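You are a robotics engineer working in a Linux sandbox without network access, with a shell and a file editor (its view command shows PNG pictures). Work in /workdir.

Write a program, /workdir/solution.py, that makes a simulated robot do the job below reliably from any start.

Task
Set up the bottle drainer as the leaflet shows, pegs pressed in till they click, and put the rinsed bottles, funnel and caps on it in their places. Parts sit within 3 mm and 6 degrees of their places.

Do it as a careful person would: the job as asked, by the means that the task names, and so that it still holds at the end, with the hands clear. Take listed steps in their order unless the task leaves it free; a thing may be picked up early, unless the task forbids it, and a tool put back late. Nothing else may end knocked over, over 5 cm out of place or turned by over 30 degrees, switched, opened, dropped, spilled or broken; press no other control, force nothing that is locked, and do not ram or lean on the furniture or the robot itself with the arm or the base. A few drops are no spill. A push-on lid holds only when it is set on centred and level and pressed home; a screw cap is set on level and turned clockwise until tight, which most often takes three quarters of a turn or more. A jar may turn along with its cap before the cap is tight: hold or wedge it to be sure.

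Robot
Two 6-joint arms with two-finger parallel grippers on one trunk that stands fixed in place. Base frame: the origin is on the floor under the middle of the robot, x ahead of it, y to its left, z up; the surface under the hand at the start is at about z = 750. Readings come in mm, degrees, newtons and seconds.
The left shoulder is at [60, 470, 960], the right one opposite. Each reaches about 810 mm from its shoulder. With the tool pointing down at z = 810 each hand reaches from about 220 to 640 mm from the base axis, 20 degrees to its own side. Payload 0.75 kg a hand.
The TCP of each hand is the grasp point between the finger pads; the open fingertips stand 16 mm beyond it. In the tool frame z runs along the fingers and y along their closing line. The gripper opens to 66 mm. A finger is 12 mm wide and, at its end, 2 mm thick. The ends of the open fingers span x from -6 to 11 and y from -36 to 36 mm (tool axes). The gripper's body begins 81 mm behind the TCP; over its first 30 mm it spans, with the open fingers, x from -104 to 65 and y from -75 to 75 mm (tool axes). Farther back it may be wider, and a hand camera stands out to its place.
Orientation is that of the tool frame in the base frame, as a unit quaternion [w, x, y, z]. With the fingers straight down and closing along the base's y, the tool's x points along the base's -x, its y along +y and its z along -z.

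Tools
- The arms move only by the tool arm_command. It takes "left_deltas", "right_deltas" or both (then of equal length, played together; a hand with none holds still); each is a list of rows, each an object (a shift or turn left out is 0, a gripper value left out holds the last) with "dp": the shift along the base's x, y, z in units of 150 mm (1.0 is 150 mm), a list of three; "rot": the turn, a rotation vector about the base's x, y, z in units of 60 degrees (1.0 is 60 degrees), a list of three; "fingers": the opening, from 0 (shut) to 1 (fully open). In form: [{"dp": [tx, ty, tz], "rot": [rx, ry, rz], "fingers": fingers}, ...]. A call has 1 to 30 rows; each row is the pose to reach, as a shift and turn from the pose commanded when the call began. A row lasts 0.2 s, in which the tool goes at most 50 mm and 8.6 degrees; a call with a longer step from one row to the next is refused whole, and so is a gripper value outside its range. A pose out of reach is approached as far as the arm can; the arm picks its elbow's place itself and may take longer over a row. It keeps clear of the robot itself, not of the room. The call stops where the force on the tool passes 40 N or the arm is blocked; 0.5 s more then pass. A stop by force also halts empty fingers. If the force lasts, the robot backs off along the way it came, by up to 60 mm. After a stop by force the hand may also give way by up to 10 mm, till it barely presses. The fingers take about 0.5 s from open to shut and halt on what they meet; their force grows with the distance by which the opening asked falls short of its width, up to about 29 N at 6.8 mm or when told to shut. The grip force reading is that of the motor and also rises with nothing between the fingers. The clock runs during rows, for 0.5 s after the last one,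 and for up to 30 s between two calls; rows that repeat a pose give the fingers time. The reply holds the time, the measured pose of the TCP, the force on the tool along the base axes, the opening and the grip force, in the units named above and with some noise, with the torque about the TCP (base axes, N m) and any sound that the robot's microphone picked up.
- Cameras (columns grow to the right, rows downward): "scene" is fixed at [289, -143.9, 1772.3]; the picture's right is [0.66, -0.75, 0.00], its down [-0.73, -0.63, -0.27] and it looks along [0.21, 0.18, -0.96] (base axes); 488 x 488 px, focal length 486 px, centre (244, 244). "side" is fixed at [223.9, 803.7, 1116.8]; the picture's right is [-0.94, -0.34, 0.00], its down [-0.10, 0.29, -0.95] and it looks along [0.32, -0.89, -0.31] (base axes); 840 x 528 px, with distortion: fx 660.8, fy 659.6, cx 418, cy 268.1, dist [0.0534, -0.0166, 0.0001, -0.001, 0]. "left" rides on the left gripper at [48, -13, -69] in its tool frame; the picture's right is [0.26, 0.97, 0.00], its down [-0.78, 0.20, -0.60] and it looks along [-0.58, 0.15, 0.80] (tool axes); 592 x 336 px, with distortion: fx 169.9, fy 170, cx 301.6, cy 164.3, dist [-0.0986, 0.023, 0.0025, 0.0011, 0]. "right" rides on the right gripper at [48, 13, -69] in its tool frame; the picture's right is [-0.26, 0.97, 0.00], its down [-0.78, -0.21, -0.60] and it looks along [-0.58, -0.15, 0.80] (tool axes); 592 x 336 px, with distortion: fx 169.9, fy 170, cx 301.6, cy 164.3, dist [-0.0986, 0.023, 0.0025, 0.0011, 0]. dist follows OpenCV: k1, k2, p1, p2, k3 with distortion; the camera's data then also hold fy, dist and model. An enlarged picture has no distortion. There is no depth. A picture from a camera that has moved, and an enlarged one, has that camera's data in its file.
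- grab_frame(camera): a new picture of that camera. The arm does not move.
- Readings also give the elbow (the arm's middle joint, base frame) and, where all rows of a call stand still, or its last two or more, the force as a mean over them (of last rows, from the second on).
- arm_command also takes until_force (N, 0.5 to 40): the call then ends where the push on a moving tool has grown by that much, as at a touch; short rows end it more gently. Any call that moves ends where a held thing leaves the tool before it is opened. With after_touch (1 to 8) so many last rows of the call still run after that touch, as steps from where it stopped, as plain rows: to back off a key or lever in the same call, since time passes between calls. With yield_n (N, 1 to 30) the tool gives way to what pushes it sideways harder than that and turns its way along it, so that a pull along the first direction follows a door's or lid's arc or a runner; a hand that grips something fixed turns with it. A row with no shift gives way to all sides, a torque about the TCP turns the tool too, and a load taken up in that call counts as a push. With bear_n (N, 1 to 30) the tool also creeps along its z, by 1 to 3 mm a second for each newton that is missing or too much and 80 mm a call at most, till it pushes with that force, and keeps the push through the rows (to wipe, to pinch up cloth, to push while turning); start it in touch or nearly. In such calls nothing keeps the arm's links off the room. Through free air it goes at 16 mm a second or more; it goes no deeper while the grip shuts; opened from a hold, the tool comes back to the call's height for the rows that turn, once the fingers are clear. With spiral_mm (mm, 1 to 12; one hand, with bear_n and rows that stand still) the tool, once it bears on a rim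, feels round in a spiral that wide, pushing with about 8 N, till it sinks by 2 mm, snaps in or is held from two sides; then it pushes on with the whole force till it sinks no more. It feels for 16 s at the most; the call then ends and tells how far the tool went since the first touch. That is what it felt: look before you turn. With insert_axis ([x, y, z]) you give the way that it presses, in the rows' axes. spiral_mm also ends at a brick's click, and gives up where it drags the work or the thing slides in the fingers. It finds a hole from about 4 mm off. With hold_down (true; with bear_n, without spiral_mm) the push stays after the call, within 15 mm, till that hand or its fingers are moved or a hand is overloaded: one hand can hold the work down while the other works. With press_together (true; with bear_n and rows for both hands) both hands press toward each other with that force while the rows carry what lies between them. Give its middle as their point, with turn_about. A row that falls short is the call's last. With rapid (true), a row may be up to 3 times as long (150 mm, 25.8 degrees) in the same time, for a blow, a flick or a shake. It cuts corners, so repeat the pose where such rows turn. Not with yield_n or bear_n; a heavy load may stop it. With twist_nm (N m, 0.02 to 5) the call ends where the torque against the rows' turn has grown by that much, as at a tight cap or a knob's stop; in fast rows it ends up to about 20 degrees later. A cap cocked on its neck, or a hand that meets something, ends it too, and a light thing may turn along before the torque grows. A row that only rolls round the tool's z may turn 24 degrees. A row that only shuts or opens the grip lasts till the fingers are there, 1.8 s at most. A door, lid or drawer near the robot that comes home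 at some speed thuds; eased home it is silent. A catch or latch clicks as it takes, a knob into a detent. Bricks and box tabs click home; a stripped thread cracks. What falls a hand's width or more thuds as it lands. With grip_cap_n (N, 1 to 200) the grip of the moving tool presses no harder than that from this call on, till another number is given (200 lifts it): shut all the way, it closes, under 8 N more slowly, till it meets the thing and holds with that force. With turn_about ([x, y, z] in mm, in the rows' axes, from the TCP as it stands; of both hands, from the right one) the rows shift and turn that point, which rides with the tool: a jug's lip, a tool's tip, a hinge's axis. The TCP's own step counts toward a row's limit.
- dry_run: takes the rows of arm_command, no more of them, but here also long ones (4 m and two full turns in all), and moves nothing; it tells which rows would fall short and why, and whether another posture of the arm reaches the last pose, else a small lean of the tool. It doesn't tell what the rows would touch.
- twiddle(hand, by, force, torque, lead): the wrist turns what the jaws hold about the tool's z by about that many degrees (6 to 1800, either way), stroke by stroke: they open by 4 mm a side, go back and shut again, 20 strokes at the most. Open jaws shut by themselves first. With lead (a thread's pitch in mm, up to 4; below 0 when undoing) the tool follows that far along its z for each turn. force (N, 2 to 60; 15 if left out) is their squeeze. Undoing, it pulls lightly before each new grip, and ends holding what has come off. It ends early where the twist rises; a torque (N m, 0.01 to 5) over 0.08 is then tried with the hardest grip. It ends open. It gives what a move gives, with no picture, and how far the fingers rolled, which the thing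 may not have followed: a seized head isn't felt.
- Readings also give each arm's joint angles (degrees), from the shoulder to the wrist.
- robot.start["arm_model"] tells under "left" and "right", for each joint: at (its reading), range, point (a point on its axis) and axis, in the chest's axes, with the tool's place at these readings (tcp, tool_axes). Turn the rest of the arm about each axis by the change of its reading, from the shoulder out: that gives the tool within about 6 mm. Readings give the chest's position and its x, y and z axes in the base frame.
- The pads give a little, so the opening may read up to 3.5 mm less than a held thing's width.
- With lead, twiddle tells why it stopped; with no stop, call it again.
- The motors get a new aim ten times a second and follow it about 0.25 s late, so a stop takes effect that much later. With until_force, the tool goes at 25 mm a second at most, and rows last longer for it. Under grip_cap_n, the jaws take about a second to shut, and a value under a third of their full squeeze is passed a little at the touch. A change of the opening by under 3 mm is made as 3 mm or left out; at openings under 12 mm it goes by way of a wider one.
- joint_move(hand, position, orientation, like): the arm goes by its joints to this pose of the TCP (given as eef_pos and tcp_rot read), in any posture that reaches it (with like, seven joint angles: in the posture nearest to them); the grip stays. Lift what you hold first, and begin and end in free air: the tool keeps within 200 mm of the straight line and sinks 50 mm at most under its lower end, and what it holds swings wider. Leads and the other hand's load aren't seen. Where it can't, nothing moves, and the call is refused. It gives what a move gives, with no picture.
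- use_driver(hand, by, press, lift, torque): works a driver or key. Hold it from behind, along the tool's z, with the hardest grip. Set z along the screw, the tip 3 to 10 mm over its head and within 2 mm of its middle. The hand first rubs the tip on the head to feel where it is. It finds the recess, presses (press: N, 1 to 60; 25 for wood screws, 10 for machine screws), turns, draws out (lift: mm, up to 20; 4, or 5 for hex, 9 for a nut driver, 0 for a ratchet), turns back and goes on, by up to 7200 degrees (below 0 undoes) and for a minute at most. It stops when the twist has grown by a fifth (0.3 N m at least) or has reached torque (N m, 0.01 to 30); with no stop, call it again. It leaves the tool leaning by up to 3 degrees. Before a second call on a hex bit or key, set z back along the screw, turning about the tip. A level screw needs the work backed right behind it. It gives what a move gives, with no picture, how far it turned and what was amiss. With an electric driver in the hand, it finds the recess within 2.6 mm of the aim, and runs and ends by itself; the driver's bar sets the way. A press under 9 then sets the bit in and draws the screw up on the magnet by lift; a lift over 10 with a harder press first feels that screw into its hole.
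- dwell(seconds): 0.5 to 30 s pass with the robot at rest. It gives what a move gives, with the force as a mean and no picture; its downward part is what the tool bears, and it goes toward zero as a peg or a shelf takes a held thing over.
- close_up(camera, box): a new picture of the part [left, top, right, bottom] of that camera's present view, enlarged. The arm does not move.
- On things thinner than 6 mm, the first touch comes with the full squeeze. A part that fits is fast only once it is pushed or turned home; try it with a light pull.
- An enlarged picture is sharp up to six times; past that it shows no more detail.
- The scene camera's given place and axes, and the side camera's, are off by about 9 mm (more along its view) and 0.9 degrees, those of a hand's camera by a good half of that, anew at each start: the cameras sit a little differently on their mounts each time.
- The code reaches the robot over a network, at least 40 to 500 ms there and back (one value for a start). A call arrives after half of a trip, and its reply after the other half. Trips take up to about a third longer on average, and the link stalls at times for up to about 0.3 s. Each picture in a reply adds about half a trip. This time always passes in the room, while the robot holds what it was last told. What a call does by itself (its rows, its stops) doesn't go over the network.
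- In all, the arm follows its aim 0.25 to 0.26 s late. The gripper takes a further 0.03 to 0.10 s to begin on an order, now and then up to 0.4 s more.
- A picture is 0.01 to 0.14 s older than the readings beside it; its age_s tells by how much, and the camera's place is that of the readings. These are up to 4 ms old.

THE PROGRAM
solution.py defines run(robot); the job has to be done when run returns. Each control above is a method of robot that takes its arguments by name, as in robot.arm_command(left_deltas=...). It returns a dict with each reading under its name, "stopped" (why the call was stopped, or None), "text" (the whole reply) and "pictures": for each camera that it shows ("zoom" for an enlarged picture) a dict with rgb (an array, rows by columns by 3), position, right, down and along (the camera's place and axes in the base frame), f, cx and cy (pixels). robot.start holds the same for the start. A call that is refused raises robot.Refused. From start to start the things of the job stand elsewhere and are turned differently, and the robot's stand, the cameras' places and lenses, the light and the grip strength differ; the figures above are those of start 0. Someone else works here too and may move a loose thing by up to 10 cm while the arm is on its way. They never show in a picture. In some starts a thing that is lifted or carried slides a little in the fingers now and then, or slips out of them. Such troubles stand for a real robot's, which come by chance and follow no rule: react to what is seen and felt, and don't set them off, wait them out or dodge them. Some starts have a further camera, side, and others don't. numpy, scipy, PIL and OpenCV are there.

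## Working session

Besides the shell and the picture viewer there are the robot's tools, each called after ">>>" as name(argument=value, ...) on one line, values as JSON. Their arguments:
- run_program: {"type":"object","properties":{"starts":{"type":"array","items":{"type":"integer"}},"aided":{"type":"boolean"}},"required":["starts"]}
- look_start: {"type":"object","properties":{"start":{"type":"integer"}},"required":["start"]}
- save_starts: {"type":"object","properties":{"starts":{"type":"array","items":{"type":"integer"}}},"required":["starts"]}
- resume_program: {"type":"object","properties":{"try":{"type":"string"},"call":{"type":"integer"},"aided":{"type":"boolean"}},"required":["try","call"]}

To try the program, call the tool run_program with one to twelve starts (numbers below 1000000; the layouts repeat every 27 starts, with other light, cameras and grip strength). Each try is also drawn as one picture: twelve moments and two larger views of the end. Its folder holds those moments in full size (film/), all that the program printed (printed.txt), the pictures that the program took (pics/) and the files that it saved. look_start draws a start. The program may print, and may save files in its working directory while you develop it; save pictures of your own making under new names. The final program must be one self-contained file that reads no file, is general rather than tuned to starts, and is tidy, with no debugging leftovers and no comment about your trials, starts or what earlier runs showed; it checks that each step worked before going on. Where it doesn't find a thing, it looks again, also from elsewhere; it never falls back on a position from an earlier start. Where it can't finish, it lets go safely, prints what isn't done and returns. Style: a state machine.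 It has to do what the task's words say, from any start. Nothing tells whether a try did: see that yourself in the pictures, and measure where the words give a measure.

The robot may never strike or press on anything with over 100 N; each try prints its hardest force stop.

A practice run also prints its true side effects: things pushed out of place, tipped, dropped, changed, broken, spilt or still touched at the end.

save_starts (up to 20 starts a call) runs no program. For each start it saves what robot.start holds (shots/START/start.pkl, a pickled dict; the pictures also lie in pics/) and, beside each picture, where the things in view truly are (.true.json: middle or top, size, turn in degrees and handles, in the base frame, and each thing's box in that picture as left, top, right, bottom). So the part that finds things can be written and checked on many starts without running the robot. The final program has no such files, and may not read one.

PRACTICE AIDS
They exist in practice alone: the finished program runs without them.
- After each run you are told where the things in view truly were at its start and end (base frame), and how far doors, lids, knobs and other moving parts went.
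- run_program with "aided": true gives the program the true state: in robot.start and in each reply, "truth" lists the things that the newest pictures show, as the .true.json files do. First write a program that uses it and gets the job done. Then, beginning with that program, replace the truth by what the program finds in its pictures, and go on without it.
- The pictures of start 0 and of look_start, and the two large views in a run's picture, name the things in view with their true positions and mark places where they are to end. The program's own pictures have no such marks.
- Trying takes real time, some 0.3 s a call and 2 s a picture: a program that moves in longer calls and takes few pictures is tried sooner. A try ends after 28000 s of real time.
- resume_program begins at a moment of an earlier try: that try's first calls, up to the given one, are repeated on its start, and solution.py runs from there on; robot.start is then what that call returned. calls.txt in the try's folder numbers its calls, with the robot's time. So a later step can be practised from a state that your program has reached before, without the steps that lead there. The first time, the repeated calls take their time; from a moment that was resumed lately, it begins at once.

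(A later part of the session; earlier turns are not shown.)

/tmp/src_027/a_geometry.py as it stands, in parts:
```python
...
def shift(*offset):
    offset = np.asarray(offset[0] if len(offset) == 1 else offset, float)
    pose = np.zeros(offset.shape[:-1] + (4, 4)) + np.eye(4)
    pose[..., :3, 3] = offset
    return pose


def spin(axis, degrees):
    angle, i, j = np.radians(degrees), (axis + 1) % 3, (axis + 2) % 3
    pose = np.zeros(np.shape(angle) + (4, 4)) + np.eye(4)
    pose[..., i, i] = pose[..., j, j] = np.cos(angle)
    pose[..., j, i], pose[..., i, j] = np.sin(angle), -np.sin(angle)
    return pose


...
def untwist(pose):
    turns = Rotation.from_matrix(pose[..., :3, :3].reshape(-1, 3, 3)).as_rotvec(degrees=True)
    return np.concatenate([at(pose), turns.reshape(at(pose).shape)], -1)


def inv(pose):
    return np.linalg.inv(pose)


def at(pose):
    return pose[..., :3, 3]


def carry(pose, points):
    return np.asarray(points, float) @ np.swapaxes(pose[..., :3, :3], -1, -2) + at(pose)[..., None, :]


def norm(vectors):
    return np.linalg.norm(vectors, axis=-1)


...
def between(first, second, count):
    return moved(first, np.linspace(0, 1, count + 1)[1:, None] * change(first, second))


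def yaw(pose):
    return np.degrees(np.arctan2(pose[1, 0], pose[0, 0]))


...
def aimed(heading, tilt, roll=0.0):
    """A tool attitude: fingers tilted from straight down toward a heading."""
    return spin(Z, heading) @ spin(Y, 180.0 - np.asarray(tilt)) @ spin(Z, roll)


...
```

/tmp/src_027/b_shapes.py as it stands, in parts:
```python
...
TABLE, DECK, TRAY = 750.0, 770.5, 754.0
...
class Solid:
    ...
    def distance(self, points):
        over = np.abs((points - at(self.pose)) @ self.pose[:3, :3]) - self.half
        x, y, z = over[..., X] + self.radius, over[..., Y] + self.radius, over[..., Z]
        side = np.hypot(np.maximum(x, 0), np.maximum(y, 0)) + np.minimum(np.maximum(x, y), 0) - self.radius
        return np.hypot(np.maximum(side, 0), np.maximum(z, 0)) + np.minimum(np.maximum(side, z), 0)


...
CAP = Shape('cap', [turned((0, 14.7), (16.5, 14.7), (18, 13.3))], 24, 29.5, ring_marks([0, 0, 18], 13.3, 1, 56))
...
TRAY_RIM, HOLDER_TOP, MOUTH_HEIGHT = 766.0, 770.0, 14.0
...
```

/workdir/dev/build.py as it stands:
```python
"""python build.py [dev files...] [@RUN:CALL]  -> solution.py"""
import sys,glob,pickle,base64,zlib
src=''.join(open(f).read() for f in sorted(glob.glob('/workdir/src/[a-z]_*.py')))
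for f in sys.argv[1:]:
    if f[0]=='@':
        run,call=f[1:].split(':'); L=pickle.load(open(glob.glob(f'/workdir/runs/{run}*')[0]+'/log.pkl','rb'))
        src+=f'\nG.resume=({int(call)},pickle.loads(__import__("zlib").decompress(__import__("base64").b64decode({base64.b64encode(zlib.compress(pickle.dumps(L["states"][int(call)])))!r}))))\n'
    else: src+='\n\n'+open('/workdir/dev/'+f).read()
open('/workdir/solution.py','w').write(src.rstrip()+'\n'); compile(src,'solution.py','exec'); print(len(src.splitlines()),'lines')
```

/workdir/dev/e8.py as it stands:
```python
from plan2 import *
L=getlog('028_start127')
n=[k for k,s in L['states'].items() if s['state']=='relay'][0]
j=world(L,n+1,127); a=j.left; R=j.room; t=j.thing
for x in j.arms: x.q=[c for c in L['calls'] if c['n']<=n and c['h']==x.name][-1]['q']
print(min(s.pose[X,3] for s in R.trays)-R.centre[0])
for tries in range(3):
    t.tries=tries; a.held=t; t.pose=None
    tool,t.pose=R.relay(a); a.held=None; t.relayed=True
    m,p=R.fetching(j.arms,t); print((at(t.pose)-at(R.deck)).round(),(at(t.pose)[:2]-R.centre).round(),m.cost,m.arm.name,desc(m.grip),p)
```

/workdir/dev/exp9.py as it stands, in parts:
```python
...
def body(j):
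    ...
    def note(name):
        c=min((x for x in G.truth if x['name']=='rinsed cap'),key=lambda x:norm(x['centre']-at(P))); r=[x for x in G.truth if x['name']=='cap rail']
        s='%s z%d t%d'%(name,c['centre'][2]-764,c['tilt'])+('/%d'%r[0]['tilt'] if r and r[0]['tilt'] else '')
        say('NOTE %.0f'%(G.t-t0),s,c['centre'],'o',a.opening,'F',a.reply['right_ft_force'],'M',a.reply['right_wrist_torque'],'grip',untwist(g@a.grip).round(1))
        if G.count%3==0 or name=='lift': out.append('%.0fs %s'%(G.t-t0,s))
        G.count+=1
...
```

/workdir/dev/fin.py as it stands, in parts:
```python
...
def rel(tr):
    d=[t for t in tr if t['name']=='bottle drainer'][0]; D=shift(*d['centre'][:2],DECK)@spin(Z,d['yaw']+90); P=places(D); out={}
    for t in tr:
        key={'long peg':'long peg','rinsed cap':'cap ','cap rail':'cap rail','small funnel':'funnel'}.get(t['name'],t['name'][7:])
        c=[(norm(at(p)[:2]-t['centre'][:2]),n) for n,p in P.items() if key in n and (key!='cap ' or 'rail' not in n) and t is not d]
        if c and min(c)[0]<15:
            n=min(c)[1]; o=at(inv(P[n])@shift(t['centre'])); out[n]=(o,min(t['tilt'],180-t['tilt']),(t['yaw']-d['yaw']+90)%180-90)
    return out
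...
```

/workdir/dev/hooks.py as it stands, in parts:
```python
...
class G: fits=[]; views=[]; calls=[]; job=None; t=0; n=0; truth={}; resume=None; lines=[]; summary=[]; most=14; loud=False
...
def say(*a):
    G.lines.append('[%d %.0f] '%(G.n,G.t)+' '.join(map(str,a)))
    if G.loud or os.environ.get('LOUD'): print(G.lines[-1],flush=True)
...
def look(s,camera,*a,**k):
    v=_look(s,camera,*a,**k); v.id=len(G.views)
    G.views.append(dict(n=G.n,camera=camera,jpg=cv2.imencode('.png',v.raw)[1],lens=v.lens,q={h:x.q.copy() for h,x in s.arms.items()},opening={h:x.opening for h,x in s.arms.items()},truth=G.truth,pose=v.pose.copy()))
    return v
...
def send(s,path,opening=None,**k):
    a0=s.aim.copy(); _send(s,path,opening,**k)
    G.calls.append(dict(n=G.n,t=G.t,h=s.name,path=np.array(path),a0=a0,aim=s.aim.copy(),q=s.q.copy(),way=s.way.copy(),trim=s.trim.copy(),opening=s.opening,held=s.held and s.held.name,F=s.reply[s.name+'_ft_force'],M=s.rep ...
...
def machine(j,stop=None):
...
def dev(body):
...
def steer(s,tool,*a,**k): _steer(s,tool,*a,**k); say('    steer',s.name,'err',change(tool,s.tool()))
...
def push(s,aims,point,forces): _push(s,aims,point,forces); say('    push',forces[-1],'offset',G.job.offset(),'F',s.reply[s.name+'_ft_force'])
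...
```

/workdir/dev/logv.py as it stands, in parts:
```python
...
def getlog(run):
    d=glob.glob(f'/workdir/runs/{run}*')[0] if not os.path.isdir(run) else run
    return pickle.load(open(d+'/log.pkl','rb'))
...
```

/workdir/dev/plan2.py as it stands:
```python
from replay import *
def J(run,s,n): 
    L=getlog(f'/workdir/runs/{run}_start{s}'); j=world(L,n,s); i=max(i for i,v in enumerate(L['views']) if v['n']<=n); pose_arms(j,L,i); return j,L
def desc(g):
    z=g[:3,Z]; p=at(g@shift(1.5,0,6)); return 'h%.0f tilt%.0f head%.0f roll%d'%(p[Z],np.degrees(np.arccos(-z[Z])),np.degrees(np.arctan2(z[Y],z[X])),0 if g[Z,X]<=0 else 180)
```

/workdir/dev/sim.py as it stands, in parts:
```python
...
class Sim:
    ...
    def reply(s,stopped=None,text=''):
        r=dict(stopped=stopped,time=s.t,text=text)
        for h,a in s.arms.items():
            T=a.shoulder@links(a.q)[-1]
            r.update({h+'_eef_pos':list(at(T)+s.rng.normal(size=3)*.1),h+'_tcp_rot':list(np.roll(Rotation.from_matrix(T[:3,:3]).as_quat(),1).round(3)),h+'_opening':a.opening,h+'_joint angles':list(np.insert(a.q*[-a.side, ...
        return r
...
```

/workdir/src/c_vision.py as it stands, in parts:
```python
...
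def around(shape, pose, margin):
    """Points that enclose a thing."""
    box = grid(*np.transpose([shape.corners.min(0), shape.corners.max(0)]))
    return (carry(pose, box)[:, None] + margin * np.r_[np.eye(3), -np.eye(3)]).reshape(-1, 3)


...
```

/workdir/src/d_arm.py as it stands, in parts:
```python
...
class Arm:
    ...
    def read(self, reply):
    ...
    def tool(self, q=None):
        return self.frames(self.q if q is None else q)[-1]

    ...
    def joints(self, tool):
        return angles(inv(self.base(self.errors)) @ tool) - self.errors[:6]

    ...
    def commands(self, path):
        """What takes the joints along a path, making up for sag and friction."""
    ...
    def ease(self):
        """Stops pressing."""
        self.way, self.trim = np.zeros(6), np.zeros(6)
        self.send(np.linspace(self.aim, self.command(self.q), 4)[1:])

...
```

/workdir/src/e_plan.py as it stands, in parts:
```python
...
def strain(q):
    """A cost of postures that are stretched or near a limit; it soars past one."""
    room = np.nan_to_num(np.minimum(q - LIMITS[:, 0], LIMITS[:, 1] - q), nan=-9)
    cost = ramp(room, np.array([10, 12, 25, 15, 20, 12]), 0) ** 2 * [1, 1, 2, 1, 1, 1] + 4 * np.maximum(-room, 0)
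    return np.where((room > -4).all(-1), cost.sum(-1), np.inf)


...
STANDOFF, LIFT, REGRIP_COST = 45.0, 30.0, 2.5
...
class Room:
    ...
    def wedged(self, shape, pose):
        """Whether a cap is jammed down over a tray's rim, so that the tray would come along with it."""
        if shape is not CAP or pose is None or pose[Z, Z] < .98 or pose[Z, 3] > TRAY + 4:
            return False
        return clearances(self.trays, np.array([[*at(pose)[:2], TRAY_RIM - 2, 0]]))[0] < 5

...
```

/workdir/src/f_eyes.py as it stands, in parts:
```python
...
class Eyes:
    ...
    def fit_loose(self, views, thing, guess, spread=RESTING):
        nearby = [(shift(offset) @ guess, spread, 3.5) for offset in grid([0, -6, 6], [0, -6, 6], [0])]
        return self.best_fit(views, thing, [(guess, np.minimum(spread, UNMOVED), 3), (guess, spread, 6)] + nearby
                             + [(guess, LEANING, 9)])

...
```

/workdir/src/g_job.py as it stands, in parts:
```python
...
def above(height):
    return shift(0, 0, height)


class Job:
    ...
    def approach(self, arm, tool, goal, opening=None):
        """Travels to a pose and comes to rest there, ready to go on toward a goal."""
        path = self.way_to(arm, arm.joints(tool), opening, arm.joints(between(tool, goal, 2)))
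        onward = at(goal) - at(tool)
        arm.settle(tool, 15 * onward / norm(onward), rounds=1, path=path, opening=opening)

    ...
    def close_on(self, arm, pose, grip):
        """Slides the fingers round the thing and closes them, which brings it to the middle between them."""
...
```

```bash
cd /workdir/dev; export OMP_NUM_THREADS=1 OPENBLAS_NUM_THREADS=1; cat > worst.py <<'E'
from fin import *
for d in sorted(glob.glob(f'/workdir/runs/{sys.argv[1]}*'),key=lambda d:int(d.split('start')[1])):
    L=getlog(d); tr=[v['truth'] for v in L['views'] if v['camera']=='scene' and v['truth'] and v['truth'][0]['name']=='bottle drainer'][-1]
    r=rel(tr); a=max(r,key=lambda n:norm(r[n][0])); b=max(r,key=lambda n:max(r[n][1],abs(r[n][2])*('bottle' in n or 'rail' in n)))
    print(d.split('start')[1],len(r),a,r[a][0].round(1),'%.1f'%norm(r[a][0]),'|',b,r[b][1:])
E
python worst.py 034; grep -n -A75 "== align yellow" ../runs/034_start139/trace.txt | grep -E "==|measure|seated|seat |gripped" | cut -c1-150;  grep -n -E "== adjust|seated yellow|seat " ../runs/034_start139/trace.txt | sed -n '/yellow/,$p' | head -14 | cut -c1-150
```

```text
132 15 cap 1 [ 1.  -2.  -0.5] 2.3 | yellow bottle (0, 1.0)
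133 9 green bottle [ 0.5 -2.  -1. ] 2.3 | yellow bottle (0, -2.0)
134 15 cap 1 [-1.6 -1.1 -0.5] 2.0 | pink bottle (0, 3.0)
135 15 cap 4 [-1.5  0.6 -0.5] 1.7 | green bottle (0, -2.0)
136 15 cap 3 [ 1.4  1.8 -0.5] 2.4 | yellow bottle (0, -3.0)
137 15 cap 2 [ 1.  -1.  -0.5] 1.5 | purple bottle (0, -3.0)
138 15 funnel [ 1.1 -1.1 -0.5] 1.6 | pink bottle (0, -1.0)
139 15 yellow bottle [ 1.9 -0.3 -1. ] 2.1 | green bottle (0, 1.0)
140 15 cap 1 [ 1.9 -1.3 -0.5] 2.4 | pink bottle (0, 1.0)
147 15 cap 4 [ 1.9 -0.6 -0.5] 2.1 | yellow bottle (1, -3.0)
153 14 pink bottle [-2. -1.  0.] 2.2 | pink bottle (1, -1.0)
154 15 cap 5 [ 2.   0.  -0.5] 2.1 | green bottle (0, -3.0)
687:[444 720] == align yellow bottle right h69 tilt65 head6 roll0 cpu 49
693-[450 732]   measure slide 3.1 offset [  1.8  -0.3 101.5] top [-0.8 -0. ] turn [-0.2 -1.8 -2.7]
700-[454 734]   measure slide 1.1 offset [ 1.2 -0.1 91.2] top [-0.1  0.5] turn [-0.4 -0.8 -0.6]
701-[454 734] == lower yellow bottle right h71 tilt62 head9 roll0 cpu 49
707-[458 737]   measure slide 0.9 offset [ 0.2  1.2 69.9] top [-0.5  0.3] turn [ 0.6 -0.5 -1.4]
710-[460 742] == set_down yellow bottle right h71 tilt62 head10 roll0 cpu 50
717-[465 744]   measure slide 0.9 offset [0.6 0.1 4.3] top [-0.5  0.3] turn [-0.2 -0.8  0.5]
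718-[465 744] == let_go yellow bottle right h71 tilt61 head10 roll0 cpu 50
719-[467 749] == check yellow bottle  cpu 50
724-[470 749]     seated yellow bottle sup 0.92/453 [ 2.5 -0.3 -0.4 -0.5 -1.6  0.6]
725-[470 749]   seat [ 2.45 -0.29 -0.36 -0.52 -1.63  0.58] miss [2.5 1.8]
726-[470 749] == adjust yellow bottle  cpu 50
729-[473 755]     gripped right 38.1 N 12.1
736-[479 760]   measure slide 1.6 offset [ 2.1 -0.4 61.2] top [ 1.2 -0.8] turn [ 0.2 -0.6 -0.8]
737-[479 760] == lower yellow bottle right h72 tilt61 head11 roll0 cpu 50
740-[481 765] == set_down yellow bottle right h72 tilt61 head11 roll0 cpu 50
747-[485 766]   measure slide 1.5 offset [-0.8 -0.   4.3] top [ 0.5 -0.2] turn [ 0.2  0.9 -0.1]
748-[485 766] == let_go yellow bottle right h72 tilt62 head11 roll0 cpu 51
749-[487 771] == check yellow bottle  cpu 51
754-[490 771]     seated yellow bottle sup 0.94/446 [ 2.9  0.1 -0.   0.3 -1.5  0.3]
755-[490 771]   seat [ 2.85  0.12 -0.02  0.34 -1.52  0.26] miss [2.86 1.58]
756-[490 771] == adjust yellow bottle  cpu 51
759-[493 777]     gripped right 38.1 N 12.6
724:[470 749]     seated yellow bottle sup 0.92/453 [ 2.5 -0.3 -0.4 -0.5 -1.6  0.6]
725:[470 749]   seat [ 2.45 -0.29 -0.36 -0.52 -1.63  0.58] miss [2.5 1.8]
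726:[470 749] == adjust yellow bottle  cpu 50
754:[490 771]     seated yellow bottle sup 0.94/446 [ 2.9  0.1 -0.   0.3 -1.5  0.3]
755:[490 771]   seat [ 2.85  0.12 -0.02  0.34 -1.52  0.26] miss [2.86 1.58]
756:[490 771] == adjust yellow bottle  cpu 51
785:[511 794]     seated yellow bottle sup 0.96/444 [ 1.7  1.7 -0.5  0.4 -1.9  1.5]
786:[511 794]   seat [ 1.71  1.67 -0.47  0.35 -1.92  1.48] miss [2.44 2.45]
787:[511 794] == adjust yellow bottle  cpu 51
826:[531 815]     seated yellow bottle sup 0.94/442 [ 2.8 -0.4 -0.2 -0.4 -1.5  0.2]
827:[531 815]   seat [ 2.77 -0.39 -0.22 -0.35 -1.5   0.17] miss [2.81 1.55]
828:[531 815] == adjust yellow bottle  cpu 53
867:[554 841]     seated yellow bottle sup 0.91/449 [ 0.2 -0.8  0.2 -0.5  0.7 -0.1]
868:[554 841]   seat [ 0.17 -0.78  0.22 -0.48  0.67 -0.05] miss [1.18 0.82]
```

```bash
cd /workdir/dev; export OMP_NUM_THREADS=1 OPENBLAS_NUM_THREADS=1; cat > exp10.py <<'E'
def astride(self, pose):
    walls = [solid for solid in self.trays if solid.distance(np.r_[at(pose)[:2], TRAY_RIM]) < 7]
    poses = shift(*at(pose)[:2], TRAY) @ spin(Z, yaw(walls[0].pose) + np.arange(4) * 90)
    return max(poses, key=lambda way: np.subtract(*map(self.floor, carry(way, [[15, 0, 0], [-15, 0, 0]]))))
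def tipped(lean,ahead):
    return shift(14.7,0,0)@spin(Y,lean)@shift(-14.7,0,9)@spin(Y,ahead)@above(-9)
def loosen(j,t):
    R=j.room; a=j.right; P=astride(R,t.pose); j.thing=t; t.pose=P; G.drop=0
    gs=np.array([above(7+8)@aimed(90,0,r)@shift(-1.5,0,-8) for r in (0,180)])
    ways=np.array([[P@tipped(l,x)@g for l,x in((0,0),(0,22),(28,20))] for g in gs])
    say('strain',strain(a.joints(ways))); g=gs[np.argmin(strain(a.joints(ways)).max(-1))]
    j.approach(a,P@g@shift(0,0,-STANDOFF),P@g,40)
    view=j.eyes.look('right',around(CAP,P,25)); P=astride(R,j.eyes.fit_loose([view],t,P).pose)
    out=[]; t0=G.t
    def note(name):
        j.eyes.look('right',around(CAP,P,30))
        c=min((x for x in G.truth if x['name']=='rinsed cap'),key=lambda x:norm(x['centre']-at(P)))
        s='%s z%d t%d o%.1f'%(name,c['centre'][2]-764,c['tilt'],a.opening)
        say('NOTE %.0f'%(G.t-t0),s,c['centre'],'F',a.reply['right_ft_force'],'M',a.reply['right_wrist_torque'],'tool',untwist(inv(P)@a.tool()@inv(g)).round(1))
        out.append('%.0fs %s'%(G.t-t0,s)); return c['tilt']
    try:
        j.close_on(a,P,g); a.send([a.aim],0,grip_cap_n=200); lean=0; last=P@g
        while lean<44 and G.t-t0<420:
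            ahead=min(14 if G.t-t0<70 else 22,50-lean); goal=P@tipped(lean,ahead)@g
            aims=a.commands(a.joints(between(last,goal,6))); last=goal
            a.push(aims,at(P),[5]*6); a.read(a.robot.dwell(seconds=22)); lean=note('d%d'%ahead)
        a.ease(); a.steer(shift(0,0,20)@a.tool()); note('lift')
    except Trouble as e: out.append(str(e)[:130])
    G.summary.append(' | '.join(out))
def body(j):
    machine(j)
    for t in j.room.things:
        if not t.done and j.room.wedged(t.shape,t.pose): loosen(j,t)
run=dev(body)
E
python build.py hooks.py exp10.py; python sim.py 25 2>&1 | tail -2 | cut -c1-300 & python e8.py; wait
```

```text
2262 lines
-232.59841651825394
[-170.   32.  -20.] [-208.   28.] 4.345250475894019 right h60 tilt50 head-105 roll0 False
[-170.   32.  -20.] [-208.   28.] 4.345250475894019 right h60 tilt50 head-105 roll0 False
[-149.   56.  -20.] [-187.   52.] 4.404992478029521 right h60 tilt50 head105 roll0 False
SUMMARY done 18/18; 477 align cap 2: the cap 2 is not to be made out in the fingers | 491 align cap 2: the cap 2 is not to be made out in the fingers | 505 align cap 2: the cap 2 is not to be made out in the fingers
SIM end: time 964 calls 608 cpu 114; unplaced []
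```

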